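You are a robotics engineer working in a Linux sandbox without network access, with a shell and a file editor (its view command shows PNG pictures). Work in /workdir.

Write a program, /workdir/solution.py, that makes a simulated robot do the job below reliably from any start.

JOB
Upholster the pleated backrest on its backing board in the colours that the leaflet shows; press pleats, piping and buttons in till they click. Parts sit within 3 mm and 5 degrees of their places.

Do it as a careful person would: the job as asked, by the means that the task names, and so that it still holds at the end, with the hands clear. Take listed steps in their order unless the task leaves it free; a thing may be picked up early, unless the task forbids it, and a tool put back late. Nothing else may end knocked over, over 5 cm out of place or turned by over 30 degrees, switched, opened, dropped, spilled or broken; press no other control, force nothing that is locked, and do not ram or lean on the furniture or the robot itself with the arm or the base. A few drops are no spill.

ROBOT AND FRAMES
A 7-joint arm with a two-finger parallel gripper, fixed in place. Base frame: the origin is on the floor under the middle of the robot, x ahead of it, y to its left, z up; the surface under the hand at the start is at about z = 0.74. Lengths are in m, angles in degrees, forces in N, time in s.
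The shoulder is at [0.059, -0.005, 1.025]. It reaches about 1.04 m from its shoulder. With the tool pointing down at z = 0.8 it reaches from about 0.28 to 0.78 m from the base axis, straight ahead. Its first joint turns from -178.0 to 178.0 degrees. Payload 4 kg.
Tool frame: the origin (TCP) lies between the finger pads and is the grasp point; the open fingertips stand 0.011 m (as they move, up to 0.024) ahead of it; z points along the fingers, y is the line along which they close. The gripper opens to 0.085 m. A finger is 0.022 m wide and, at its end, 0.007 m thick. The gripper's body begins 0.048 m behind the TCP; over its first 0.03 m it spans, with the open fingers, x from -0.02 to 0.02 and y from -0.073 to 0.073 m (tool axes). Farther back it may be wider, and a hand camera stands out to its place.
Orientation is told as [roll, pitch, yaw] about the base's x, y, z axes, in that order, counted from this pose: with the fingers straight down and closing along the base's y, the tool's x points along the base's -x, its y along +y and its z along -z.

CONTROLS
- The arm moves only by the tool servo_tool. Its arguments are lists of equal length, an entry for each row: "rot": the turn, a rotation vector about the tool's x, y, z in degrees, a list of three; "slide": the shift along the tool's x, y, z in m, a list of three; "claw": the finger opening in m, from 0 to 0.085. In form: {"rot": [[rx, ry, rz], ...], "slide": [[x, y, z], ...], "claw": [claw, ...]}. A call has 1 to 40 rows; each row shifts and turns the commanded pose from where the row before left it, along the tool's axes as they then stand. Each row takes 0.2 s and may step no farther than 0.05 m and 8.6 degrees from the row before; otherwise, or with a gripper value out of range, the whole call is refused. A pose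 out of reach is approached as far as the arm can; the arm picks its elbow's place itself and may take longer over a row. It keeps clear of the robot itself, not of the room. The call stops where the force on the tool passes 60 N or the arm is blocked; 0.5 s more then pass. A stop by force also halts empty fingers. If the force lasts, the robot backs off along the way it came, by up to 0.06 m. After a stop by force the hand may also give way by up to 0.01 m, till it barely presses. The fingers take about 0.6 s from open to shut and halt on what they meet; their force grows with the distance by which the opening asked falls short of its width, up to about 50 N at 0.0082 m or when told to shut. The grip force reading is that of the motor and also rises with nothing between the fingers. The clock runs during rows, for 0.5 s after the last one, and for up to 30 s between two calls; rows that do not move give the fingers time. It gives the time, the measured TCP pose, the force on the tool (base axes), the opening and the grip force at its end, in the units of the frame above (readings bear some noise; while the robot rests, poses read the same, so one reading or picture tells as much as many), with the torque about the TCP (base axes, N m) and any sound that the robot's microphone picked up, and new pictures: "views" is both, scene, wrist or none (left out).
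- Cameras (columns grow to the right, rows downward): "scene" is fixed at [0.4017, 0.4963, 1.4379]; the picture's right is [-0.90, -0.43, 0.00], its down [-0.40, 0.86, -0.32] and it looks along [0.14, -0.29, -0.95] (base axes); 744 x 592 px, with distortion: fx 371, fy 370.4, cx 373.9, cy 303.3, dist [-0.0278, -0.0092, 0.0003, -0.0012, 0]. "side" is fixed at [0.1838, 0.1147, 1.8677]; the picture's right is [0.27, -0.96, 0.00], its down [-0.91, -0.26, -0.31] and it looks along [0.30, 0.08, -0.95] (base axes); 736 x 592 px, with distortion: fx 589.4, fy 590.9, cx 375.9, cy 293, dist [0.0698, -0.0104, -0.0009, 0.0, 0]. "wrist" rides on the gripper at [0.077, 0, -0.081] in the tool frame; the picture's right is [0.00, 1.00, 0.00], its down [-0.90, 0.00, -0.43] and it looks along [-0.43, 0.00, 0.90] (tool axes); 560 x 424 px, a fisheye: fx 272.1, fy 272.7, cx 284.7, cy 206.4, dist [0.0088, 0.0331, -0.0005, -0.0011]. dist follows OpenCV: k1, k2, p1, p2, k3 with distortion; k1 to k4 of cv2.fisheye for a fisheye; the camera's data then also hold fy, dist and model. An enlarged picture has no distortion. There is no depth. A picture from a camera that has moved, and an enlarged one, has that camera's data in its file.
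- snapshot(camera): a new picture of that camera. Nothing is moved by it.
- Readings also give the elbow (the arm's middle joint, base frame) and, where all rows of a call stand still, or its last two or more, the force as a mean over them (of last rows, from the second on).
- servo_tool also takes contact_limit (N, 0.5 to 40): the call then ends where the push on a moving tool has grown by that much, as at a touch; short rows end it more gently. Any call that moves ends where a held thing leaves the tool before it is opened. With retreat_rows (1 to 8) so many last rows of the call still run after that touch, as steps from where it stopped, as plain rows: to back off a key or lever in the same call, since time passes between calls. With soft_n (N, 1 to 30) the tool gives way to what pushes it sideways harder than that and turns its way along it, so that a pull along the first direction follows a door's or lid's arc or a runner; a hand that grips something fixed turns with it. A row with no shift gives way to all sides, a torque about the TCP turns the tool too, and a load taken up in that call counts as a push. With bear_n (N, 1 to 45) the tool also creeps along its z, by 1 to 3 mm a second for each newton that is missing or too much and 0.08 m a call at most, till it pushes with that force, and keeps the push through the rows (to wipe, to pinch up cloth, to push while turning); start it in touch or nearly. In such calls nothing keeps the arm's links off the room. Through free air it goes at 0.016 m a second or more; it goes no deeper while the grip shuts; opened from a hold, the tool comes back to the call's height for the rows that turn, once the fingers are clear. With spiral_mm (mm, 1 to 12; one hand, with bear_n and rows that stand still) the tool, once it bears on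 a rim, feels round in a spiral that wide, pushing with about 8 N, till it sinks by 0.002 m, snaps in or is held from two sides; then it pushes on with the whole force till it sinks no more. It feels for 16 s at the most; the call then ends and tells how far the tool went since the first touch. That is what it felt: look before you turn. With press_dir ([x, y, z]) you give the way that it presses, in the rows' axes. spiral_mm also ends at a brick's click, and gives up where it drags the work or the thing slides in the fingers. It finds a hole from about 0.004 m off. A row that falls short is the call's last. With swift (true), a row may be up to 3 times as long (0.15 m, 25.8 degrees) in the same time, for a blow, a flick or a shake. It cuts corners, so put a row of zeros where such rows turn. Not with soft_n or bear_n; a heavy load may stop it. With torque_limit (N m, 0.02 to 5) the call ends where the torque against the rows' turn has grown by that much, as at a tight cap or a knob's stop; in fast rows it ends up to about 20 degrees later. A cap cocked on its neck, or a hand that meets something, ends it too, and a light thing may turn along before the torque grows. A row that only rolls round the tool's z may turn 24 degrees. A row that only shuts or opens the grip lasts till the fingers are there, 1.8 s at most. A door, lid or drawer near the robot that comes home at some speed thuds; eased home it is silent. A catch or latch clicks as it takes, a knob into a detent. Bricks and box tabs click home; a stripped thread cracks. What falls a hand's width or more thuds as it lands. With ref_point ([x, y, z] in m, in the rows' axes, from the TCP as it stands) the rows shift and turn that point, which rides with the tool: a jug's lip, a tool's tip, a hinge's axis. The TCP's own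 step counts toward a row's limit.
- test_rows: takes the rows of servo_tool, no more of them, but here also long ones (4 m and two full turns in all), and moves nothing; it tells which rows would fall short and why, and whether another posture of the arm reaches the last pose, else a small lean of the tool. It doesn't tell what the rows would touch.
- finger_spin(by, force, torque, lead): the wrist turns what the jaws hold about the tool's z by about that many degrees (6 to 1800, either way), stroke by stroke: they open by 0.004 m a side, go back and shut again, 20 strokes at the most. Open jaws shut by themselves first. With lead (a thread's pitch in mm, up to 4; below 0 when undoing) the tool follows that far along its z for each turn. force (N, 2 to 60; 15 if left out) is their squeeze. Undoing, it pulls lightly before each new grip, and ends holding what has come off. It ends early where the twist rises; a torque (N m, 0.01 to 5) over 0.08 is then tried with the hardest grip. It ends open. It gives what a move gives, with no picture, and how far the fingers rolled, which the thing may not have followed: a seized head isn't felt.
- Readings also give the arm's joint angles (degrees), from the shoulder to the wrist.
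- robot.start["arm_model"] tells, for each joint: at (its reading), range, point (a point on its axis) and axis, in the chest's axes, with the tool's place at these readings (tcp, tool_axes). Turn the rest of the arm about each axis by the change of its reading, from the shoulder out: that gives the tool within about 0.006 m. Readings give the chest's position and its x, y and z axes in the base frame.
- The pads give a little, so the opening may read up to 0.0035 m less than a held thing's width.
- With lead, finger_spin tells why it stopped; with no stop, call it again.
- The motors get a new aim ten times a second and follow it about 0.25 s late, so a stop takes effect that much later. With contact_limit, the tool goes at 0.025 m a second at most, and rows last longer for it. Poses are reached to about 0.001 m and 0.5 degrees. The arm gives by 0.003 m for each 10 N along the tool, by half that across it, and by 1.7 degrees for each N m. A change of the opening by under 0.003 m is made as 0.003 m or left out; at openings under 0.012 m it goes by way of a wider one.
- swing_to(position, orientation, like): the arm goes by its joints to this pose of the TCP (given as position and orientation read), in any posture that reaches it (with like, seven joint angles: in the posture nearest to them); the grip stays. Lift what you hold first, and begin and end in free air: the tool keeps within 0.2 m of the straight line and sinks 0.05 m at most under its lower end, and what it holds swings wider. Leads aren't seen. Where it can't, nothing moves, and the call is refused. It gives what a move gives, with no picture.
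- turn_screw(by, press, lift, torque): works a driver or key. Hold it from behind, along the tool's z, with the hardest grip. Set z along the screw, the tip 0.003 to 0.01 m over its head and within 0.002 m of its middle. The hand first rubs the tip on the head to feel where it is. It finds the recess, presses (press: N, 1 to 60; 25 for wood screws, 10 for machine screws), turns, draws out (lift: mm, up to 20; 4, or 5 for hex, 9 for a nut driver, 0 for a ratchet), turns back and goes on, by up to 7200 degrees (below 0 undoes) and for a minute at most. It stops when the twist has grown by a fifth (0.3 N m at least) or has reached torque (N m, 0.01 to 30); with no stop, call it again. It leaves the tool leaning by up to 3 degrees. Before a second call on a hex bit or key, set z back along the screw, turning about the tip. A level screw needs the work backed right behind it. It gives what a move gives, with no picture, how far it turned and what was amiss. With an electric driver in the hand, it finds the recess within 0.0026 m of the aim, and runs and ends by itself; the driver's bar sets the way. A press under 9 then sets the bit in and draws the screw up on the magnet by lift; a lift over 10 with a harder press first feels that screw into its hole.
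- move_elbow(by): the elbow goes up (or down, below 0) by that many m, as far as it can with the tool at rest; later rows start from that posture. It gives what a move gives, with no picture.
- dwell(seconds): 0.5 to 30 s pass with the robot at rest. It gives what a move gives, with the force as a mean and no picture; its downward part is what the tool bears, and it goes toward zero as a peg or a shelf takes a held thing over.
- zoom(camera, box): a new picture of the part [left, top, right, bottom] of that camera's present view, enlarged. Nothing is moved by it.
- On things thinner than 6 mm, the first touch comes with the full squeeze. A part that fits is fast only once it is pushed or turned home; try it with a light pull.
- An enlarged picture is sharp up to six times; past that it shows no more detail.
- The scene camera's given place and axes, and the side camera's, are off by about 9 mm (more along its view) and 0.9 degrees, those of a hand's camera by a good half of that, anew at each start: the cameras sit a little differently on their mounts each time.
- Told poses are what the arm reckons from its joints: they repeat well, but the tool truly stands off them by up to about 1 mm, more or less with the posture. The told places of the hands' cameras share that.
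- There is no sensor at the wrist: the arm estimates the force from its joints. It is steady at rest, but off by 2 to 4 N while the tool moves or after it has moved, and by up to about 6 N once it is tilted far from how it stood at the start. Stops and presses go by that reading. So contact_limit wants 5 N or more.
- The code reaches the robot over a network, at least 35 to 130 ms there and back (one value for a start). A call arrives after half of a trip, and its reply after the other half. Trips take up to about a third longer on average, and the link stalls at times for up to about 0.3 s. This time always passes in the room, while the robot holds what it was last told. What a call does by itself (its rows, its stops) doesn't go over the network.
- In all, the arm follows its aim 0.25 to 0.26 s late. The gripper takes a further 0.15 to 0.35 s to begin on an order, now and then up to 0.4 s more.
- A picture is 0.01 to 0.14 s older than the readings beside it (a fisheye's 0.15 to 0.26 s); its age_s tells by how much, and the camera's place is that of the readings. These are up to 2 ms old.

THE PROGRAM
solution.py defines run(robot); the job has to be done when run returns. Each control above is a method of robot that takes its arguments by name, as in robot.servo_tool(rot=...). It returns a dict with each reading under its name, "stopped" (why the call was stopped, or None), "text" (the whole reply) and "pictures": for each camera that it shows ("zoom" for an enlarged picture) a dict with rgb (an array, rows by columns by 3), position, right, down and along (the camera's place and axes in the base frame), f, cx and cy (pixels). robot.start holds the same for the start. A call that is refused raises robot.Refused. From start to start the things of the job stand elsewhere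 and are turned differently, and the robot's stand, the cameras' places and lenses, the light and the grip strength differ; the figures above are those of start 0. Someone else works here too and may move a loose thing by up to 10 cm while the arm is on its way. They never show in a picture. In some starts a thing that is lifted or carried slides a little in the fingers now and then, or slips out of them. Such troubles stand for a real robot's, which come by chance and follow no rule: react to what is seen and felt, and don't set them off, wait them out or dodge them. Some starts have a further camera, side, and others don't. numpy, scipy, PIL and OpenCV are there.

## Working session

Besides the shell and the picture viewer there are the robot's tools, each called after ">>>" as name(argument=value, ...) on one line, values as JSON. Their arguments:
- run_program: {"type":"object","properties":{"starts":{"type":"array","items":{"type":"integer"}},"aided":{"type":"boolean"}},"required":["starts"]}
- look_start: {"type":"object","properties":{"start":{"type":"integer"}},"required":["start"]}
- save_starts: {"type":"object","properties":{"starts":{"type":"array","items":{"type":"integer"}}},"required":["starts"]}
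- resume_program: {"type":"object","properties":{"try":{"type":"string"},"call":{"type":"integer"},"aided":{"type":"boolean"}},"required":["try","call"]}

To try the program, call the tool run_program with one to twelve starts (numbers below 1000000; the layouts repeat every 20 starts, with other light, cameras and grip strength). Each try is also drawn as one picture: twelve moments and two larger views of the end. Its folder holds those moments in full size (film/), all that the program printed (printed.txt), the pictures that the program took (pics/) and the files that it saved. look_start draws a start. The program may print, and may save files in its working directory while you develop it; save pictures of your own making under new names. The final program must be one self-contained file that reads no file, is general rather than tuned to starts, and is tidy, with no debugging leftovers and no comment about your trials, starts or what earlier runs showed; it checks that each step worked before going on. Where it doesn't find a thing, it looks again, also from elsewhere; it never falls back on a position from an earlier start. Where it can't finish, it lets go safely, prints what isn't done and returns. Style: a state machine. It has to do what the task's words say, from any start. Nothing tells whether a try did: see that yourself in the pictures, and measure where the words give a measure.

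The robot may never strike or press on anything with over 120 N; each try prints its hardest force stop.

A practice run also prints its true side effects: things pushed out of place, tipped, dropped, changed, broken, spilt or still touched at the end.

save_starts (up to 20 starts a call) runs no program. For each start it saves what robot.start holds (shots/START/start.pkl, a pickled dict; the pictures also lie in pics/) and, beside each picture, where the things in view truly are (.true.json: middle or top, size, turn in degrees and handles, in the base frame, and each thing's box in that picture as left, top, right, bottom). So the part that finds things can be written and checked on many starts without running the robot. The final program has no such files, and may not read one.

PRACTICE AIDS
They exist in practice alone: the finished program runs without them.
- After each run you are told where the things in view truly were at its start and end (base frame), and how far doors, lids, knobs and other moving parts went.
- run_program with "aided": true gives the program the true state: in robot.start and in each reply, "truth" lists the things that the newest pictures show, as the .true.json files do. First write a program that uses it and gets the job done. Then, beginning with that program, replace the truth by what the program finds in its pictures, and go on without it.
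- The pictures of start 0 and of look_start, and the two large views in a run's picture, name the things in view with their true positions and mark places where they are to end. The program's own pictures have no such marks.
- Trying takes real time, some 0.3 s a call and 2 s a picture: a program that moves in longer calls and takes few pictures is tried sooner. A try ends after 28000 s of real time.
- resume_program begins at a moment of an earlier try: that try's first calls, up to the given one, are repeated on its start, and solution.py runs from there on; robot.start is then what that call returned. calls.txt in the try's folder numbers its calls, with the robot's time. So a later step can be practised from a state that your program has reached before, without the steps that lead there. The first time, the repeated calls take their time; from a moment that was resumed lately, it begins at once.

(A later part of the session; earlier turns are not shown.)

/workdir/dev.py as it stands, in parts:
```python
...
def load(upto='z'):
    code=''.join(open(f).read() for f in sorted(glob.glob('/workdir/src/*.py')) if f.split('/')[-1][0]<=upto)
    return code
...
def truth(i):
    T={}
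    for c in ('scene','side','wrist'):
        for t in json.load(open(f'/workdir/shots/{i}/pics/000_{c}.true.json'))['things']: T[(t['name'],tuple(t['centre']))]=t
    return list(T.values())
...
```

```bash
cd /workdir && grep -v '^   e' runs/029_start40/log.txt | awk '/^STEP 1[56] place/{p=1} /^STEP 14/{p=0} p' | grep -vE '^(options|== choose)' | cut -c1-200 | tail -75; grep -c . runs/029_start40/log.txt; ls runs/029_start40 | grep -v '^k0' 
```

```text
   > t108.9 [0.4052, 0.4697, 0.8311] [0.1, 0.0, -135.0] F[1.6, -0.3, -1.8] gap 0.0347 q[51, 49, -5, 73, 4, 59, -12] stopped in row 6: the held thing left the tool; the commanded pose is now the measur
TROUBLE the pleat slipped out of the fingers
== recover
   > t110.3 [0.4051, 0.4696, 0.831] [0.1, 0.0, -135.0] F[1.8, 0.0, -1.8] gap 0.0428 q[51, 49, -5, 73, 4, 59, -12] mean force: [1.9, 0.05, -1.77]
   > t111.3 [0.4053, 0.4696, 0.8608] [0.0, 0.0, -135.0] F[0.8, 0.2, -2.0] gap 0.0428 q[51, 46, -5, 71, 4, 62, -11] 
== survey
   > t113.5 [0.4273, 0.4435, 0.9866] [0.3, 12.5, -135.0] F[1.4, 0.0, -1.8] gap 0.0853 q[48, 30, -5, 78, 5, 59, -9] mean force: [1.53, -0.09, -1.67]
   > t115.5 [0.3465, 0.5399, 0.9863] [0.3, 12.5, -135.0] F[1.7, 0.2, -2.3] gap 0.0853 q[62, 36, -4, 69, 8, 64, -23] mean force: [1.31, 0.03, -1.51]
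   > t117.7 [0.2042, 0.4301, 0.9858] [0.1, 12.6, -135.0] F[1.1, 0.7, -0.6] gap 0.0853 q[71, 16, -6, 101, 10, 53, -37] mean force: [0.68, -0.04, -1.12]
   > t119.9 [0.3161, 0.3129, 0.9863] [0.1, 12.6, -135.0] F[2.0, -0.3, -1.8] gap 0.0853 q[50, 9, -2, 110, 2, 48, -8] mean force: [2.33, -0.47, -1.5]
   > t122.7 [0.5354, 0.0944, 0.9861] [0.0, 12.5, -135.0] F[1.3, 0.8, -1.6] gap 0.0853 q[14, 20, 11, 95, -14, 56, 48] mean force: [1.59, 0.25, -1.49]
   > t125.1 [0.6457, -0.0862, 0.9857] [0.0, 12.5, -135.0] F[1.7, -0.3, -1.8] gap 0.0853 q[-8, 36, 11, 68, -19, 71, 67] mean force: [1.26, -0.53, -1.33]
   > t127.5 [0.8202, -0.1673, 0.981] [13.3, 20.9, -130.0] F[2.5, -0.8, -3.2] gap 0.0853 q[-15, 57, 10, 31, -24, 73, 70] mean force: [2.45, -0.38, -2.48]
   > t129.3 [0.853, -0.121, 0.9802] [21.6, 25.9, -125.2] F[2.9, -0.7, -2.3] gap 0.0853 q[-12, 53, 8, 45, -26, 55, 74] mean force: [3.18, -1.2, -2.75]
   > t131.9 [0.807, 0.1012, 0.9796] [6.5, 20.7, -132.8] F[2.3, -2.0, -2.8] gap 0.0853 q[8, 53, 14, 40, -22, 70, 49] mean force: [2.07, -1.18, -2.45]
stock [['hw', [76, 412, 13], 1.0], ['rw', [-15, -408, -9], 0.78], ['bw', [-42, -239, 8], 1.0], ['bw', [-15, -313, 8], 1.0], ['pw', [-100, 316, 6], 1.0], ['pw', [-157, 200, 6], 0.86], ['pt', [14, 224, 
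keep 8 stock 131.9
STEP 16 place pleat [0.428, 0.362, 0.758] {'width': 0.046, 'give': 0.009, 'final': True, 'skew': 0, 'cost': 0.2, 'opening': 0.06} [0.0, 0.0, -1.0]
== look
   > t159.3 [0.387, 0.3217, 0.8628] [-0.1, 12.7, -135.8] F[3.0, -0.2, -1.8] gap 0.0853 q[56, 26, 16, 114, -15, 29, 14] mean force: [2.41, -0.06, -1.69]
   > t161.1 [0.4134, 0.3491, 0.8361] [0.2, 0.0, -135.8] F[1.1, 0.4, -0.7] gap 0.0853 q[56, 39, 18, 94, -15, 50, 12] mean force: [1.33, 0.84, -0.43]
keep 9 look 161.1
refit pleat [0.45, -0.626, -0.012] up [-0.001, 0.0, 1.0] z 0.758 [[31.1612, 0.9992], [31.2, 1.0]]
STEP 16 place pleat [0.428, 0.362, 0.758] {'width': 0.046, 'give': 0.009, 'final': True, 'skew': 0, 'cost': 0.2, 'opening': 0.06} [0.0, 0.0, -1.0]
== grip
   > t163.4 [0.4144, 0.3477, 0.8107] [0.0, 0.0, -135.8] F[0.5, 0.8, -1.3] gap 0.0605 q[55, 41, 17, 95, -16, 46, 13] mean force: [0.71, 0.41, -1.39]
   > t165.4 [0.4142, 0.3478, 0.7758] [0.0, -0.1, -135.8] F[1.4, -0.8, -0.3] gap 0.0605 q[54, 45, 16, 96, -17, 42, 14] 
   > t167.1 [0.4142, 0.3477, 0.7762] [0.0, 0.0, -135.8] F[1.4, -0.5, -0.3] gap 0.0459 q[54, 45, 16, 96, -17, 42, 14] mean force: [1.42, -0.74, -0.17]
   > t168.9 [0.4145, 0.3483, 0.8317] [0.0, -0.1, -135.8] F[0.8, 0.5, -2.1] gap 0.0459 q[55, 39, 17, 94, -14, 49, 12] 
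keep 10 hand 168.9
in hand pleat [[[0.014, 0.052, 0.171], [0.4, -0.1, -0.2], [19.5, 1.0]], [[0.046, 0.074, 0.517], [0.4, -0.3, -0.2], [19.5, 1.0]]]
== carry
   > t171.5 [0.518, 0.2238, 0.8285] [0.3, 0.2, -135.2] F[0.1, -0.1, -1.2] gap 0.0459 q[36, 41, 17, 92, -14, 50, 30] mean force: [0.73, -0.19, -1.26]
keep 11 hand 171.5
in hand pleat [[[-0.31, 0.092, 0.141], [0.5, -0.1, 0.1], [18.8, 1.0]], [[-0.215, 0.095, 0.854], [0.3, -0.1, 0.1], [19.8, 1.0]]]
== insert
   > t174.5 [0.5177, 0.2242, 0.7896] [0.7, 0.4, -135.2] F[-0.6, -0.8, 1.6] gap 0.0459 q[36, 44, 15, 93, -15, 44, 31] stopped in row 9: touch'
   > t176.1 [0.5181, 0.2235, 0.7881] [0.3, 0.6, -135.2] F[-10.2, -6.3, 39.6] gap 0.0459 q[35, 44, 15, 93, -15, 43, 31] mean force: [-7.51, -4.77, 27.54] | heard: snap
   > t178.2 [0.518, 0.2239, 0.7882] [0.2, 0.7, -135.1] F[0.1, 2.5, -0.4] gap 0.0527 q[35, 44, 14, 94, -15, 43, 31] mean force: [0.28, 1.68, -0.23]
   > t179.6 [0.5181, 0.2246, 0.8124] [0.5, 0.3, -135.1] F[0.9, 0.1, -1.3] gap 0.0527 q[36, 42, 15, 92, -13, 47, 30] 
== record
keep 12 done 179.6
STEP 15 place pleat [0.407, 0.471, 0.758] {'width': 0.046, 'give': 0.009, 'final': True, 'skew': 0, 'cost': 0.0, 'opening': 0.06} [0.0, 0.0, -1.0]
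== look
   > t184.5 [0.4385, 0.5041, 0.8759] [13.2, 2.2, 84.1] F[-0.3, 0.6, -1.1] gap 0.0853 q[61, 64, 45, 39, -46, 98, -130] mean force: [-0.23, 0.88, -0.56]
   > t186.3 [0.439, 0.5042, 0.8755] [13.2, 2.2, 84.1] F[-0.7, 0.7, -0.2] gap 0.0853 q[54, 62, 20, 38, -26, 92, -137] 
   > t195.3 [0.4081, 0.4707, 0.836] [0.0, 0.1, 33.5] F[0.6, 0.1, -0.3] gap 0.0853 q[33, 56, -43, 71, 38, 67, 136] 
   > t196.2 [0.4071, 0.4712, 0.8358] [0.0, 0.1, 33.5] F[0.1, 0.1, -1.5] gap 0.0853 q[34, 56, -43, 71, 38, 67, 135] 
   > t197.8 [0.4074, 0.4711, 0.836] [0.0, 0.1, 33.4] F[1.1, 0.7, -0.7] gap 0.0853 q[43, 51, -22, 71, 19, 62, 147] 
keep 13 look 197.8
refit pleat [0.486, 0.273, -0.04] up [0.002, -0.0, 1.0] z 0.758 [[31.2, 1.0], [31.2, 1.0]]
STEP 15 place pleat [0.408, 0.471, 0.758] {'width': 0.046, 'give': 0.009, 'final': True, 'skew': 0, 'cost': 0.0, 'opening': 0.06} [0.0, 0.0, -1.0]
== grip
   > t199.9 [0.4075, 0.4709, 0.8107] [0.0, 0.1, 33.5] F[0.8, 0.4, -0.9] gap 0.0605 q[43, 52, -22, 73, 20, 59, 146] mean force: [0.72, 0.56, -0.82]
   > t202.0 [0.4078, 0.4711, 0.7764] [0.0, 0.1, 33.5] F[-0.8, 0.1, -1.0] gap 0.0605 q[44, 55, -20, 74, 20, 54, 146] 
   > t203.7 [0.4078, 0.4713, 0.7766] [-0.1, 0.1, 33.4] F[-0.3, 0.9, -0.5] gap 0.0459 q[44, 55, -20, 74, 20, 54, 146] mean force: [-0.76, 0.15, -0.86]
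   > t205.6 [0.4079, 0.4709, 0.8314] [-0.1, 0.1, 33.4] F[1.1, 0.1, -2.4] gap 0.0459 q[43, 51, -21, 72, 19, 61, 147] 
keep 14 hand 205.6
in hand pleat [[[-0.219, 0.143, -0.011], [0.5, 0.0, 0.4], [15.2, 0.8]], [[0.0, 0.4, 3.3], [0.9, 4.2, -0.1], [16.6, 0.9]]]
== carry
   > t214.9 [0.5664, 0.1566, 0.837] [0.5, 0.2, 85.3] F[-0.1, 1.1, -1.2] gap 0.0459 q[47, 53, 57, 86, -46, 67, -77] 
   > t216.9 [0.5666, 0.1569, 0.8372] [0.5, 0.2, 85.4] F[1.0, 0.6, -1.5] gap 0.0459 q[29, 43, 21, 86, -18, 55, -98] 
   > t219.2 [0.6205, 0.151, 0.8287] [0.4, 0.2, 45.6] F[0.5, 0.5, -0.6] gap 0.0459 q[30, 51, 31, 74, -27, 63, -131] mean force: [0.53, 0.6, -1.01]
   > t220.6 [0.6205, 0.151, 0.829] [0.4, 0.1, 45.6] F[1.1, 0.6, -1.3] gap 0.0459 q[24, 49, 18, 74, -16, 60, -138] 
keep 15 hand 220.6
in hand pleat [[[-0.311, 0.012, 0.312], [0.6, -0.5, 0.1], [13.4, 0.7]], [[-0.3, 0.3, 5.6], [1.2, 2.7, -0.2], [17.7, 0.9]]]
== insert
   > t222.7 [0.62, 0.1499, 0.8297] [0.9, 0.5, 45.6] F[-0.1, -0.4, -2.0] gap 0.0459 q[24, 49, 18, 73, -16, 61, -138] mean force: [-0.08, -0.39, -1.99]
   > t225.2 [0.6205, 0.15, 0.7937] [0.9, 0.5, 45.6] F[0.4, -0.5, 1.2] gap 0.0459 q[24, 52, 18, 75, -17, 57, -137] stopped in row 9: touch'
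   > t226.5 [0.6205, 0.15, 0.7937] [0.6, 0.2, 45.5] F[0.4, -0.4, 0.9] gap 0.0459 q[24, 52, 18, 75, -17, 56, -137] stopped in row 2: touch'
   > t228.1 [0.6205, 0.1503, 0.7922] [0.5, 0.2, 45.5] F[-14.2, -2.3, 38.6] gap 0.0459 q[24, 52, 18, 75, -17, 56, -137] mean force: [-8.43, -1.91, 24.86] | heard: snap
   > t230.1 [0.6204, 0.1502, 0.7921] [0.4, 0.2, 45.5] F[1.3, 0.3, -0.6] gap 0.0527 q[24, 52, 18, 75, -17, 56, -137] mean force: [1.09, 0.3, -0.35]
   > t231.6 [0.6203, 0.1496, 0.8128] [1.0, 0.5, 45.5] F[0.9, -0.3, -2.1] gap 0.0527 q[24, 51, 18, 74, -17, 59, -137] 
== record
keep 16 done 231.6
929
calls.txt
film
film.png
log.txt
pics
printed.txt
solution.py
```

```bash
cd /workdir && grep -h "heard" runs/0[23]*/log.txt | sed 's/.*heard/heard/' | sort | uniq -c | sort -rn | head; grep -h TROUBLE runs/02[1-9]*/log.txt runs/030*/log.txt | sort | uniq -c | sort -rn; echo; grep -H "^refit" runs/02[1-9]*/log.txt runs/030*/log.txt | python3 -c "
import sys,re
for l in sys.stdin:
    m=re.match(r'(\S+?)/log.txt:refit (\w+) \[([^\]]*)\]',l)
    v=[float(x) for x in m.group(3).split(',')]
    if (v[0]**2+v[1]**2)**.5>15: print(m.group(1)[5:],m.group(2),v)
"; grep -c SWING runs/030*/log.txt runs/029*/log.txt
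```

```text
    289 heard: snap
     13 heard: snap | hardest press of base, trunk or arm so far: 58 N | stops so far: 1
      8 heard: snap | stopped in row 5: it sank and bears again, or 
      7 heard: snap | stopped in row 5: it sank and bears again, or i
      6 heard: snap | stopped in row 9: touch's line, as far along as the tool g
      3 heard: snap | stopped in row 5: it sank and bears again, o
      3 heard: snap | stopped in row 2: touch's line, as far along as the tool g
      1 heard: thud
      1 heard: snap | stopped in row 5: it sank and bears again, or is hel
      1 heard: snap | stopped in row 5: it sank and bears again, or is
     11 TROUBLE the hand cannot get at a button
      9 TROUBLE the hand cannot get at a strip
      8 TROUBLE no blue button is in sight
      5 TROUBLE the strip slipped out of the fingers
      5 TROUBLE the strip did not go home
      4 TROUBLE the fingers did not close on the button
      3 TROUBLE the pleat slipped out of the fingers
      3 TROUBLE the fingers met something beside a strip
      3 TROUBLE the fingers did not close on the strip
      3 TROUBLE a button's shank did not find its hole
      2 TROUBLE there is no pose to look from
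      2 TROUBLE the button slipped out of the fingers
      2 TROUBLE the button cannot be made out in the hand
      2 TROUBLE the arm found no way to a pose
      1 TROUBLE the pleat met something on its way in
      1 TROUBLE the hand was stopped on its way: stopped in row 7: the held thing left the tool; the commanded pose is now the measured one
      1 TROUBLE the hand was stopped on its way: stopped in row 5: the held thing left the tool; the commanded pose is now the measured one
      1 TROUBLE the hand was stopped on its way: stopped in row 3: the held thing left the tool; the commanded pose is now the measured one
      1 TROUBLE the hand was stopped on its way: stopped in row 17: the arm was blocked (forearm on the robot's body); the commanded pose is now the measured one
      1 TROUBLE the hand was stopped on its way: stopped in row 11: the held thing left the tool; the commanded pose is now the measured one
      1 TROUBLE the fingers met something on their way to a button
      1 TROUBLE the bolster slipped out of the fingers
      1 TROUBLE no headway is being made
      1 TROUBLE a bolster's hole is not where it should be

021_start5 button [18.5, 0.7, -0.2]
025_start21 button [-7.9, 16.1, -0.1]
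025_start22 button [14.6, 17.6, -0.0]
025_start23 button [-13.1, 12.4, 0.2]
026_start29 button [-7.2, -16.8, -0.1]
026_start30 button [-17.5, 2.5, -0.2]
029_start31 button [7.3, -15.4, 0.0]
030_start39 button [15.0, -7.1, -0.1]
030_start60 strip [-17.4, 7.0, 0.4]
030_start60 button [4.8, 17.7, -0.1]
runs/030_start34/log.txt:1
runs/030_start35/log.txt:1
runs/030_start38/log.txt:0
runs/030_start39/log.txt:0
runs/030_start56/log.txt:0
runs/030_start60/log.txt:8
runs/029_start31/log.txt:2
runs/029_start33/log.txt:0
runs/029_start40/log.txt:2
runs/029_start49/log.txt:1
```

```bash
cd /workdir && cat src/j_look.py src/g_relief.py
```

```text
# ---------------------------------------------------------------------------------------------
# Close looks: at the leaflet, at a part before it is taken, and at a part in the hand
# ---------------------------------------------------------------------------------------------

def read_leaflet(view, leaflet):
    """The pleats' colours along the board's y, as the leaflet's plan from above shows them between its
    four red lines; None if this view does not tell."""
    points = plane(leaflet.frame @ turn(Y, -60), np.arange(0, 0.11, 0.0005), np.arange(-0.235, 0.235, 0.0005))
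    shown = {colour: cv2.blur(view.sample(view.layers[colour], points), (3, 40)) for colour in ("red", "blue", "teal")}
    shown["white"] = view.shows(points) - np.max(list(shown.values()), 0)
    best = (0.3, None, None)
    for pitch in range(22, 46):
        comb = [np.roll(shown["red"], -(k * pitch // 2), 1) for k in range(-4, 5)]
        score = cv2.blur(np.min(comb[1::2], 0) - np.max(comb[::2], 0), (1, 15))
        if score.max() > best[0]:
            best = score.max(), np.unravel_index(score.argmax(), score.shape), pitch
    if best[1] is None:
        return None
    _, (row, column), pitch = best

    def clarity(colours):
        return min(shown[colour][row].take(column + (k - 2) * pitch + np.arange(-5, 6), mode="clip").mean()
                   for k, colour in enumerate(colours))

    colours = max(itertools.permutations([colour for kind, colour, count in KIT for _ in range(count) if kind == "pleat"]), key=clarity)
    note("leaflet", best, colours, clarity(colours))  # DEV
    return colours if clarity(colours) > 0.35 else None


def screened(relief, eye, thing):
    """The share of the thing that the relief hides from this eye."""
    points = thing.clouds()[0][::5] + 0.003 * Z
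    rays = points[:, None] + np.linspace(0.03, 0.5, 25)[:, None] * (eye - points)[:, None]
    return (relief.under(rays) > rays[..., 2]).any(1).mean()


def two_views(pilot, bench, thing, tool):
    """A wide view of the thing from aside, and a close one from just behind this tool pose."""
    behind = tool @ shift(0, 0, -HOVER)
    second = ((behind @ CAMERA_ON_TOOL)[:3, 3] - thing.centre) * [1, 1, 0]
    asides = [0.06 * turn(Z, yaw)[:3, 0] for yaw in range(0, 360, 45)]
    aside = min(asides, key=lambda aside: screened(bench.relief(thing), thing.centre + aside + 0.2 * Z, thing)
                - 4 * min(0.1, np.linalg.norm(aside - second)) + 0.1 * unit(aside) @ unit(thing.centre))
    side = unit((tool[:3, 0] + tool[:3, 2]) * [1, 1, 0] if tool[2, 0] > 0.3 else tool[:3, 0] * [1, 1, 0])
    sides = [turn(Z, yaw)[:3, :3] @ side for yaw in (0, 50, -50, 100, -100, 180)]
    pilot.travel(bench, pilot.vantage(bench, thing.centre, 0.2, sides, aside), claw=OPEN)
    views = [pilot.wide_view()]
    pilot.hover(bench, behind, claw=OPEN)
    return views + [pilot.close_view(apply(thing.frame, thing.points), 80)]


def find_again(views, bench, thing):
    """The thing as these views show it, where it was thought to be or nearby; None if it is gone.
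    The bench does not list it."""
    patch = pose(thing.clouds()[0].mean(0), level_axes(thing))
    found = best_fit(views, [thing, *guesses(views[0], views, thing.kind, thing.colour, patch, bench)])
    note("refit", thing.kind, (found.centre - thing.centre) * 1000, "up", found.frame[2, :3], "z", found.centre[2], [evidence([v], found) for v in views])  # DEV
    shares = [own_share(view, found, []) for view in views]
    hidden = screened(bench.relief(), views[-1].camera[:3, 3], found)
    if evidence(views, found)[1] > 0.5 and max(shares) > 0.5 and shares[-1] + 0.7 * hidden > 0.5:
        return found, True
    nearby = sorted(find_things(views, bench, thing.kind, thing.colour), key=lambda other: np.linalg.norm(other.centre - thing.centre))
    return (nearby or [None])[0], False


def refit_neighbours(views, things, thing):
    """These things, with those that lie close to this one fitted anew where the views bear that out."""
    def refitted(other):
        if not other.spans(thing.centre, thing.half[0] + 0.05):
            return other
        moved = slide_fit(views, other, 0.005)
        return moved if evidence(views, moved)[0] > max(5, evidence(views, other)[0] + 2) else other

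    return [refitted(other) for other in things]


def squared(thing, tool):
    """The thing's frame in the tool's, once the jaws have centred it and turned it square."""
    held = inverse(tool) @ thing.frame
    across = held[1, :3] * ([0, 0, 1] if abs(held[1, 2]) > 0.7 else [thing.kind == "button", 1, 0])
    across, along = held[:3, :3] @ unit(across), held[:3, 2 if thing.kind == "button" else 0]
    pivot = held[:3, 3] + along * (along @ (0.015 * Z - held[:3, 3]))
    held = turn_about(pivot, np.cross(across, Y), angle_between(across, Y)) @ held
    return shift(0, -held[1, 3], 0) @ held


def in_hand(view, thing, far=0.0):
    """The held thing as the view shows it: much as expected, unless it has clearly slid in the fingers
    or was caught up to so far off along its length.  None if it is not to be seen."""
    def merit(other):
        return support(view, other).sum() if thing.kind == "button" else evidence([view], other)[0]

    axes, pads = view.tool[:3, :3], apply(view.tool, 0.015 * Z)
    if thing.kind == "button":
        view.admit_shade()
    steady = fit([view], thing, (1.5, 0.5, 0.7, 3, 1, 1), axes, 0.004)
    starts = [shift(way * thing.frame[:3, 0]) for way in np.arange(-far, far + 0.001, 0.012)]
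    starts += [shift(axes @ [x, 0, z]) for x in (-0.006, 0, 0.006) for z in (0, 0.007, 0.014)]
    starts += [turn_about(pads, axes[:, 1], swing) for swing in (-25, -12, 12, 25)]
    slid = max((fit([view], thing.at(start @ thing.frame), (6, 0.7, 5, 5, 8, 1.5), axes, 0.008) for start in starts),
               key=lambda other: merit(other) - 100 * apart(other.frame, thing.frame))
    note("in hand", thing.kind, [(axes.T @ (t.centre - thing.centre) * 1000, np.degrees(rotation_between(view.tool, t.frame @ inverse(thing.frame) @ view.tool)).round(1), np.round([merit(t), evidence([view], t)[1]], 2)) for t in (steady, slid)])  # DEV
    best = slid if merit(slid) > (1.22 if thing.kind == "button" else 1.1) * max(0, merit(steady)) + 4 else steady
    return best if evidence([view], best)[1] > 0.2 else None


def hole_near(view, frame, within):
    """The hole in the frame's plane that is nearest to its origin, or None."""
    return min(dark_spots(view, frame, np.zeros(3), within), key=lambda spot: np.linalg.norm(spot - frame[:3, 3]), default=None)


def by_its_holes(view, bolster):
    """The bolster shifted along itself so that the hole in best view lies where that is seen; or None."""
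    holes = [bolster.frame @ shift(x, 0, bolster.pieces[0].high[2]) for x in (-0.1, 0, 0.1)]
    along = bolster.frame[:3, 0]
    hole = min(holes, key=lambda hole: abs(along @ (hole[:3, 3] - view.camera[:3, 3]) + 0.02 * along @ view.tool[:3, 0]))
    spots = [spot - hole[:3, 3] for spot in dark_spots(view, hole, np.zeros(3), 0.05)]
    spots = [spot for spot in spots if abs(spot @ bolster.frame[:3, 1]) < 0.003]
    note("holes", np.array(spots) * 1000)  # DEV
    return bolster.at(shift(along * (along @ spots[0])) @ bolster.frame) if spots else None


# ---------------------------------------------------------------------------------------------
# Room for the hand: the height of everything on the bench, on a raster in the board's frame
# ---------------------------------------------------------------------------------------------

CELL, COARSE = 0.001, 5
ORIGIN = np.array([BENCH_X[0], BENCH_Y[0]])
RASTER = (round((BENCH_X[1] - BENCH_X[0]) / CELL), round((BENCH_Y[1] - BENCH_Y[0]) / CELL))
BODY_MARGIN, UNSEEN_HEIGHT = 0.009, 0.08
HAND_BODY = np.concatenate([skin(grid(*box), 0.018) for box in (
    ((0.062, 0.1), (-0.018, 0.018), (-0.118, -0.078)), ((-0.055, -0.02), (-0.017, 0.017), (-0.135, -0.09)),
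    ((0.04, 0.092), (-0.045, 0.045), (-0.17, -0.15)), ((-0.036, 0.036), (-0.05, 0.05), (-0.13, -0.08)))]
    + [lathe(None, *[(0.047, z) for z in np.arange(-0.37, -0.12, 0.03)]).points[::3]])


@functools.lru_cache(100)
def finger_points(millimetres):
    """Points on the fingers and the palm, in the tool's frame, at this opening."""
    return np.concatenate([skin(piece, 0.006 if number < 4 else 0.011) for number, piece in enumerate(finger_pieces(millimetres / 1000))])


def top_of(cloud):
    """The raster window that a convex cloud covers, and its heights there."""
    cells = (cloud[:, :2] - ORIGIN) / CELL
    low = np.clip(np.floor(cells.min(0)), 0, np.array(RASTER) - 1).astype(int)
    high = np.clip(np.ceil(cells.max(0)) + 1, low + 1, RASTER).astype(int)
    flat = np.float32(grid(*map(np.arange, low, high)) * CELL + ORIGIN)
    inside = np.zeros(flat.shape[:2], np.uint8)
    cv2.fillConvexPoly(inside, cv2.convexHull((cells - low)[:, ::-1].round().astype(np.int32)), 1)
    heights = np.full(inside.shape, cloud[:, 2].max(), np.float32)
    for a, b, c, d in np.unique(ConvexHull(cloud).equations.round(5), axis=0):
        if c > 0.2:
            heights = np.minimum(heights, -(a * flat[..., 0] + b * flat[..., 1] + d) / c)
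    return np.s_[low[0]:high[0], low[1]:high[1]], np.float32((heights + BOARD_Z) * inside)


@functools.lru_cache(256)
def tops_of(thing, board):
    return [top_of(apply(inverse(board.frame), cloud)) for cloud in thing.clouds()]


class Relief:
    """The heights of the ground and of these things."""

    def __init__(self, board, ground, things):
        self.board, self.from_base, self.grown = board, inverse(board.frame), {0: ground.copy()}
        for thing in things:
            for window, heights in tops_of(thing, board):
                np.maximum(self.grown[0][window], heights, out=self.grown[0][window])

    def only(self, thing):
        return Relief(self.board, np.zeros(RASTER, np.float32), [thing])

    def under(self, points, margin=0.0):
        """The greatest height within the margin around each point."""
        radius = round(margin / CELL)
        if radius not in self.grown:
            self.grown[radius] = cv2.dilate(self.grown[0], disc(radius))
        cells = ((apply(self.from_base, points)[..., :2] - ORIGIN) / CELL + 0.5).astype(int)
        return self.grown[radius][np.clip(cells[..., 0], 0, RASTER[0] - 1), np.clip(cells[..., 1], 0, RASTER[1] - 1)]

    def overlap(self, frames, points, margin):
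        """How far each frame has to rise for these points, which ride on it, to be clear."""
        frames = np.asarray(frames)
        placed = points @ np.swapaxes(frames[..., :3, :3], -1, -2) + frames[..., None, :3, 3]
        return (self.under(placed, margin) - placed[..., 2]).max(-1)

    def rise(self, tools, opening, margin):
        """How far each tool pose has to rise for the hand to be clear."""
        return np.maximum(self.overlap(tools, finger_points(round(1000 * opening)), margin),
                          self.overlap(tools, HAND_BODY, BODY_MARGIN) + 0.003)


def coarse_plane(board, z):
    return plane(board, *[ORIGIN[k] + CELL * (np.arange(0, RASTER[k], COARSE) + COARSE // 2) for k in (0, 1)], z - BOARD_Z)


def table_shown(views, points):
    """For each point, how clearly some view shows the bare table there."""
    return np.max([view.sample(view.layers["green"] * view.layers["sight"], points) for view in views], 0)


def table_top(views, board):
    """Which cells of the coarse raster lie on the table."""
    green = table_shown(views, coarse_plane(board, TABLE_Z)) > 0.6
    cells = np.argwhere(ndimage.binary_opening(green, iterations=2))
    return cv2.fillConvexPoly(np.zeros(green.shape, np.uint8), cv2.convexHull(np.int32(cells[:, ::-1])), 1) > 0


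def least_height(views, feet, heights):
    """The height to which columns may be cut down and still fill their outline in the views."""
    def area(view, cap):
        pixels = view.project(np.r_[feet, feet + np.minimum(heights, cap)[:, None] * Z])
        return cv2.contourArea(cv2.convexHull(np.float32(pixels)))

    showing = [view for view in views if view.shows(feet).all()]
    caps = [cap for cap in np.unique(heights) if all(area(view, cap) >= 0.98 * area(view, 1) for view in showing)]
    return caps[0] + 0.01 if len(showing) > 1 else heights.max()


def ground_of(views, board, table, things):
    """The heights of the table and of whatever stands on it besides these things, carved from the views."""
    free = [np.maximum(view.layers["green"], view.cover([c for thing in things for c in thing.clouds()], 3)) for view in views]
    solid, heights = ndimage.binary_erosion(table, iterations=2), np.zeros(table.shape)
    for level in np.arange(0.005, 0.16, 0.01):
        points = coarse_plane(board, TABLE_Z + level)
        sights = [view.sample(view.layers["sight"], points) > 0.9 for view in views]
        for view, layer, sight in zip(views, free, sights):
            solid &= ~(sight & (view.sample(layer, points) > 0.8))
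        solid &= np.any(sights, 0) | (level < UNSEEN_HEIGHT) | (heights > UNSEEN_HEIGHT)
        solid = ndimage.binary_opening(solid, np.ones((2, 2)))
        heights[solid] = level + 0.01
    labels, count = ndimage.label(heights)
    for blob in (labels == label + 1 for label in range(count)):
        heights[blob] = np.minimum(heights[blob], least_height(views, coarse_plane(board, TABLE_Z)[blob], heights[blob]))
    return np.kron(np.float32(TABLE_Z + heights), np.ones((COARSE, COARSE), np.float32))


def leaflet_at(board, y):
    """The leaflet, which leans back from just behind the board."""
    return Thing("leaflet", None, board @ shift(0.153, y, TABLE_Z - BOARD_Z))


class Bench:
    """What is known of the bench: fixed things, loose parts, parts in their places, and the ground."""

    def __init__(self, frame):
        self.frame, self.board = frame, Thing("board", "wood", frame)
        self.leaflet = leaflet_at(frame, 0)
        self.stands, self.loose, self.placed = [], [], []
        self.table, self.ground = None, np.full(RASTER, TABLE_Z + UNSEEN_HEIGHT, np.float32)
        self.reliefs = {}

    def things(self):
        return [self.board, self.leaflet] + self.stands + self.loose + self.placed

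    def take_stock(self, views):
        """Finds the leaflet, the stands and the loose parts in these views, and carves the ground from what is left."""
        self.stands, self.loose, self.reliefs = [], [], {}
        self.ground = np.full(RASTER, TABLE_Z, np.float32)
        ys = np.arange(-0.32, 0.32, 0.002)
        green = table_shown(views, plane(self.frame, np.arange(0.17, 0.23, 0.004), ys, TABLE_Z - BOARD_Z)).mean(0)
        self.leaflet = leaflet_at(self.frame, ys[ndimage.uniform_filter1d(green, 213, mode="constant", cval=1).argmin()])
        for kind, colour, count in KIT:
            count -= sum((part.kind, part.colour) == (kind, colour) for part in self.placed)
            if count:
                (self.stands if colour == "wood" else self.loose).extend(find_things(views, self, kind, colour)[:count])
        self.ground, self.reliefs = ground_of(views, self.frame, self.table, self.things()), {}

    def edge_room(self, points):
        """How far inside the table's edge each point lies; below zero outside it."""
        room = (ndimage.distance_transform_edt(self.table) - ndimage.distance_transform_edt(~self.table)) * COARSE * CELL
        cells = ((apply(inverse(self.frame), points)[..., :2] - ORIGIN) / (CELL * COARSE)).astype(int)
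        return room[tuple(np.moveaxis(np.clip(cells, 0, np.array(room.shape) - 1), -1, 0))]

    def relief(self, *without):
        things = tuple(thing for thing in self.things() if thing not in without)
        if things not in self.reliefs:
            self.reliefs = dict(list(self.reliefs.items())[-3:])
            self.reliefs[things] = Relief(self.board, self.ground, things)
        return self.reliefs[things]
```

```bash
cd /workdir && cat dev.py t24.py | head -70; ls runs/030_start34 | head -8; cat runs/030_start34/printed.txt | head
```

```text
import glob, pickle, json, numpy as np
def load(upto='z'):
    code=''.join(open(f).read() for f in sorted(glob.glob('/workdir/src/*.py')) if f.split('/')[-1][0]<=upto)
    return code
def env(upto='z'):
    g={'trace':lambda *a,**k:None,'note':lambda *a,**k:None,'keep':lambda *a,**k:None,'keep_state':lambda *a,**k:None}
    open('/tmp/_all.py','w').write(load(upto)); exec(compile(load(upto),'/tmp/_all.py','exec'),g); return g
def survey(i): return pickle.load(open(glob.glob(f'/workdir/runs/01[45]_start{i}/k001_survey.pkl')[0],'rb'))
def truth(i):
    T={}
    for c in ('scene','side','wrist'):
        for t in json.load(open(f'/workdir/shots/{i}/pics/000_{c}.true.json'))['things']: T[(t['name'],tuple(t['centre']))]=t
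    return list(T.values())
def views(g,i,tags=("cal","survey","board")):
    m,b=pickle.load(open('/workdir/v/cal.pkl','rb'))[i]
    S=survey(i)['shots']; V=[g['View'](p,t,0.085) for tag,p,t in S if tag in tags]
    table=g['table_chroma']([g['View'](p) for tag,p,t in S if tag=='survey'])
    for v in V: v.remount(m); v.classify(table)
    return V,b
def draw(g,v,things,scale=1,box=None,hand=False):
    import cv2
    im=np.ascontiguousarray(np.clip(v.rgb[...,::-1],0,255).astype(np.uint8))
    if hand: im[v.layers['sight']<.5]=im[v.layers['sight']<.5]//2+np.uint8([60,0,60])
    im=cv2.resize(im,None,fx=scale,fy=scale,interpolation=cv2.INTER_CUBIC)
    for t in things:
        for c,p,o in g['outlines'](v,t,90):
            for x in v.project(p): cv2.circle(im,tuple(int(round(((k+.5)*scale-.5)*4)) for k in x),3,(0,255,255),-1,cv2.LINE_AA,2)
    if box is not None: im=im[int(box[1]*scale):int(box[3]*scale),int(box[0]*scale):int(box[2]*scale)]
    return im
def revive(g,d):
    v=g['View'].__new__(g['View']); v.__dict__.update(d); v.rgb=np.float32(v.rgb); return v
def shots(g,run):
    d=pickle.load(open(glob.glob(f'/workdir/runs/{run}/k*_survey.pkl')[0],'rb'))
    return [(t,revive(g,v)) for t,v in d['shots']],d
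def stock(g,i=None,run=None):
    """calibrated views + bench from an old survey (i) or a run"""
    if run:
        S,d=shots(g,run)
        for t,v in S: v.told=g['pose']((v.tool@g['CAMERA_ON_TOOL'])[:3,3],v.told[:3,:3])
        m,b=g['calibrate']([v for t,v in S if t!='leaflet'],d['board'])
    else:
        m,b=pickle.load(open('/workdir/v/cal.pkl','rb'))[i]; S=[('survey' if t=='board' else t,g['View'](p,T,.085)) for t,p,T in survey(i)['shots']]
    V=[v for t,v in S if t=='survey']; tint=g['table_chroma'](V); bench=g['Bench'](b)
    for t,v in S: v.remount(m); v.classify(tint)
    bench.table=g['table_top'](V,b); pts=g['coarse_plane'](b,.74)[bench.table]
    for t,v in S: v.classify(tint,pts)
    return S,V,bench
def relief_pic(g,bench,marks=()):
    import cv2
    h=bench.relief().grown[0]; im=cv2.applyColorMap(np.uint8(np.clip((h-.74)/.08,0,1)**.6*255),cv2.COLORMAP_TURBO)
    if bench.table is not None: im[np.kron(~bench.table,np.ones((5,5),bool))&(h<.741)]=90
    for pts,c in marks:
        q=((g['apply'](g['inverse'](bench.frame),pts)[:,:2]-g['ORIGIN'])*1000).astype(int)
        for a,b in q: cv2.circle(im,(int(b),int(a)),1,c,-1)
    return np.ascontiguousarray(im[::-1,::-1])
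def load_bench(g,a):
    d=pickle.load(open(f'/workdir/v/bench_{a}.pkl','rb')); b=g['Bench'](d['frame']); b.table=d['table']; b.ground=np.kron(d['ground'],np.ones((5,5),np.float32))
    for k,c,f,s in d['things']:
        t=g['Thing'](k,c,f); t.share=s; (b.stands if c=='wood' else b.loose).append(t)
    return b
def arm_of(g,i):
    class R: start=pickle.load(open(f'/workdir/shots/{i%20}/start.pkl','rb'))
    return g['Arm'](R)
# way_inward on kept states: run k...
import dev,pickle,glob,sys,time
globals().update(dev.env('k')); from montage import montage
def state(run,k):
    d=pickle.load(open(glob.glob(f'runs/{run}/k{k:03d}_*.pkl')[0],'rb')); b=Bench(d['frame']); b.table=d['table']; b.ground=np.kron(d['ground'],np.ones((5,5),np.float32))
    for kk,c,f,s in d['things']: (b.stands if c=='wood' else b.loose).append(Thing(kk,c,f))
    b.placed=[Thing(*t[:3]) for t in d['placed']]
calls.txt
film
film.png
k001_survey.pkl
k002_stock.pkl
k003_look.pkl
k004_hand.pkl
k005_hand.pkl
The leaflet shows: white, teal, blue, teal, white
Setback: the pleat met something on its way in
Setback: the bolster slipped out of the fingers
The backrest is done.
```

```bash
cd /workdir && cat > t33.py <<'E'
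# first stock vs the layout's truth: which things are not where the layout has them
import dev,pickle,glob,re,numpy as np,sys
for run in sorted(glob.glob('runs/02[1569]_*')+glob.glob('runs/03*')):
    f=glob.glob(run+'/k002_stock.pkl')
    if not f: continue
    d=pickle.load(open(f[0],'rb')); n=int(run.split('start')[1])%20
    out=[]
    for t in dev.truth(n):
        kind=t['name'].split()[-1]; kind={'strip':'strip','button':'button','pleat':'pleat','bolster':'bolster'}.get(kind)
        if not kind: continue
        c=np.array(t['centre'][:2]); ds=[]
        for k,col,fr,s in d['things']:
            if k==kind:
                p=fr[:3,3]-(0.0225*fr[:3,2] if k=='button' else 0); ds.append(np.linalg.norm(p[:2]-c))
        if min(ds,default=1)>0.012: out.append((kind,c.round(3).tolist(),round(min(ds,default=1)*1000)))
    print(run[5:],out)
E
python3 t33.py
```

```text
021_start17 []
021_start5 []
021_start7 []
025_start21 []
025_start22 []
025_start23 []
025_start24 []
026_start26 []
026_start28 []
026_start29 []
026_start30 []
026_start32 []
026_start36 []
029_start31 []
029_start33 []
029_start40 []
029_start49 []
030_start34 []
030_start35 []
030_start38 []
030_start39 []
030_start56 []
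030_start60 []
```

```bash
cd /workdir && cat src/a_geometry.py | sed -n 1,110p; tail -5 t24.py; cat sub.py
```

```text
"""Upholsters the pleated backrest: pleats, piping, bolsters and buttons, in the leaflet's order."""
import copy
import functools
import heapq
import itertools

import cv2
import numpy as np
from scipy import ndimage
from scipy.optimize import least_squares
from scipy.spatial import ConvexHull
from scipy.spatial.transform import Rotation

# ---------------------------------------------------------------------------------------------
# Geometry.  Lengths are in m and angles in degrees; a pose is a 4 x 4 matrix in the base frame.
# ---------------------------------------------------------------------------------------------

X, Y, Z = np.eye(3)
TOOL_DOWN = np.diag([-1.0, 1.0, -1.0])


def unit(v):
    return np.asarray(v, float) / (np.linalg.norm(v) + 1e-12)


def pose(position=(0, 0, 0), axes=np.eye(3)):
    result = np.eye(4)
    result[:3, :3], result[:3, 3] = axes, position
    return result


def shift(*by):
    return pose(np.ravel(by))


def turn(axis, degrees):
    return pose(axes=cv2.Rodrigues(unit(axis) * np.radians(degrees))[0])


def turn_about(point, axis, degrees):
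    return shift(point) @ turn(axis, degrees) @ shift(np.negative(point))


def raised(frame, by):
    return shift(0, 0, by) @ frame


def nudge(step):
    """The pose made of a shift step[:3] and a rotation vector step[3:] in radians."""
    return pose(step[:3], Rotation.from_rotvec(step[3:6]).as_matrix())


def inverse(frame):
    return pose(-frame[:3, :3].T @ frame[:3, 3], frame[:3, :3].T)


def apply(frame, points):
    return np.asarray(points, float) @ frame[:3, :3].T + frame[:3, 3]


def rotation_between(a, b):
    """The rotation vector, in a's axes and in radians, that turns pose a into pose b."""
    return Rotation.from_matrix(a[:3, :3].T @ b[:3, :3]).as_rotvec()


def apart(a, b):
    """How far apart two poses are, a turn counting as the shift that it gives 0.1 m away."""
    return np.linalg.norm(a[:3, 3] - b[:3, 3]) + 0.07 * np.linalg.norm(a[:3, :3] - b[:3, :3])


def angle_between(a, b):
    return np.degrees(np.arccos(np.clip(unit(a) @ unit(b), -1, 1)))


def heading(v):
    return np.degrees(np.arctan2(v[1], v[0]))


def blend(a, b, share):
    axes = a[:3, :3] @ Rotation.from_rotvec(share * rotation_between(a, b)).as_matrix()
    return pose(a[:3, 3] + share * (b[:3, 3] - a[:3, 3]), axes)


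def frame_from(position, x, z):
    """The pose at position whose z axis is z and whose x axis lies nearest to x."""
    z = unit(z)
    x = unit(x - z * np.dot(x, z))
    return pose(position, np.column_stack([x, np.cross(z, x), z]))


def grid(*ranges):
    return np.stack(np.meshgrid(*ranges, indexing="ij"), -1)


def skin(corners, step):
    """Points, at most step apart, on the faces of a solid with these 2 x 2 x 2 corners."""
    points = np.reshape(corners, (2, 2, 2, 3))
    for axis in range(3):
        first, last = np.take(points, [0], axis), np.take(points, [1], axis)
        count = int(np.ceil(np.linalg.norm(last - first, axis=-1).max() / step)) + 1
        points = first + np.linspace(0, 1, count).reshape([-1 if k == axis else 1 for k in range(4)]) * (last - first)
    outside = np.ones(points.shape[:3], bool)
    outside[1:-1, 1:-1, 1:-1] = False
    return points[outside]


class Trouble(Exception):
    """A step did not work out; the text says which."""


        W=way_inward(b,raised(gr.tool,.008),gr.width,load,.09); b.loose.append(t)
        print(run,round(p[0],1),b.edge_room(apply(t.frame,t.points)).min().round(3),len(W),W and b.edge_room(apply(W[-1],load)).min().round(3),round(time.time()-t0,2))
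        if W: marks+=[(np.array([w[:3,3] for w in W]),(255,255,255)),(apply(W[-1],load),(0,0,255))]
    ims.append(dev.relief_pic(globals(),b,marks)[:,100:650])
  montage(ims,4,'v/w.png',.7)
def sub(f,a,b,n=1):
    s=open(f).read(); assert s.count(a)>=1,(f,a); open(f,'w').write(s.replace(a,b) if n==0 else s.replace(a,b,n))
```

```bash
cd /workdir && for f in runs/030*/log.txt runs/029*/log.txt runs/026*/log.txt; do grep -v '^   e' $f | awk -v F=$f '/^==/{s=$2} /^   >/{last=$0} /^SWING/{print substr(F,6,11), s, $0, substr(last,5,120)}'; done | sed 's/F\[[^]]*\]//' | cut -c1-170
```

```text
030_start34 straighten SWING True 0.1335  t503.2 [0.65, 0.2859, 0.844] [-56.8, -0.4, 44.7]  gap 0.0448 q[44, 64, -12, 65, 70, 79, 141] 
030_start35 straighten SWING True 0.2375  t374.3 [0.7127, -0.0482, 0.8443] [-56.5, 0.8, 0.1]  gap 0.0452 q[15, 74, -9, 42, 60, 93, 149] 
030_start60 look SWING True 0.208  t245.9 [0.842, -0.1687, 0.8526] [-24.2, 18.0, 64.0]  gap 0.0848 q[2, 71, 24, 29, 2, 66, -110] mean fo
030_start60 grip SWING True 0.2076  t257.5 [0.8321, -0.2634, 0.8181] [0.0, -29.7, 21.8]  gap 0.0848 q[-23, 72, 16, 31, -42, 62, -117] 
030_start60 seat SWING True 0.0404  t347.6 [0.6159, 0.2768, 0.8276] [0.1, 0.0, 45.0]  gap 0.0305 q[8, 61, -46, 61, 41, 72, 176] 
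030_start60 straighten SWING True 0.1252  t561.5 [0.6783, 0.2576, 0.8441] [-51.9, 0.4, 44.6]  gap 0.0451 q[54, 63, 22, 66, 39, 59, 159] 
030_start60 grip SWING True 0.2458  t640.7 [0.8101, -0.0696, 0.8296] [-8.4, -14.7, 46.6]  gap 0.0851 q[-6, 62, 7, 46, -16, 58, -119] mean f
030_start60 insert SWING True 0.3919  t722.4 [0.5771, 0.0517, 0.825] [54.6, -1.2, 44.5]  gap 0.0333 q[-9, 77, 7, 34, -37, 115, -123] mean for
030_start60 recover SWING True 0.3934  t726.6 [0.5782, 0.0495, 0.9339] [53.8, -1.6, 43.7]  gap 0.0333 q[-21, 75, -51, 31, 5, 117, -148] out of
030_start60 straighten SWING True 0.1275  t885.3 [0.7224, 0.2147, 0.8443] [-52.8, -0.2, 45.2]  gap 0.0451 q[38, 62, -2, 65, 63, 65, 151] 
029_start31 seat SWING True 0.1042  t423.7 [0.6782, 0.2586, 0.8461] [-51.0, 0.0, 45.0]  gap 0.0448 q[37, 62, -14, 65, 69, 74, 147] 
029_start31 seat SWING True 0.1071  t547.4 [0.721, 0.2144, 0.8443] [-53.4, 0.0, 45.2]  gap 0.0448 q[41, 62, 6, 65, 58, 62, 153] 
029_start40 seat SWING True 0.1102  t467.7 [0.6341, 0.3009, 0.8439] [-56.0, 0.1, 44.8]  gap 0.0453 q[56, 64, 10, 65, 51, 69, 148] 
029_start40 seat SWING True 0.1114  t602.2 [0.6774, 0.258, 0.8445] [-56.4, 0.2, 45.0]  gap 0.0453 q[45, 63, 0, 66, 63, 70, 146] 
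029_start49 carry SWING True 0.5939  t342.4 [0.4509, -0.4272, 0.8193] [0.0, 0.3, -13.3]  gap 0.0336 q[-42, 49, 11, 75, -10, 58, -139] 
026_start28 seat SWING True 0.1104  t345.5 [0.6126, -0.2458, 0.8442] [-55.8, 0.1, -0.5]  gap 0.0452 q[11, 57, 19, 83, 51, 56, 143] 
026_start28 look SWING True 0.1882  t453.7 [0.6095, -0.5308, 0.8989] [-5.5, -21.1, -7.6]  gap 0.0851 q[-42, 57, 16, 46, -27, 60, -130] mea
026_start28 carry SWING True 0.4173  t485.7 [0.6725, -0.6032, 0.8208] [0.2, -30.0, -59.7]  gap 0.0337 q[-41, 73, 3, 28, 8, 51, 158] 
026_start29 carry SWING True 0.5936  t421.0 [0.4508, -0.4268, 0.8198] [0.0, -0.1, -13.2]  gap 0.0337 q[-43, 49, 10, 75, -9, 57, -139] 
026_start29 look SWING True 0.1456  t714.7 [0.5385, 0.2288, 0.8708] [12.7, 1.2, -2.3]  gap 0.0851 q[2, 41, -27, 88, 7, 50, 151] mean forc
026_start30 seat SWING True 0.1049  t512.2 [0.662, -0.2595, 0.8451] [-52.0, 0.1, 0.1]  gap 0.0451 q[4, 60, 12, 71, 50, 60, 152] 
026_start32 carry SWING True 0.6726  t286.8 [0.5249, -0.5035, 0.8189] [0.0, 0.3, -16.3]  gap 0.0335 q[-44, 65, 10, 39, -10, 77, -145] 
```

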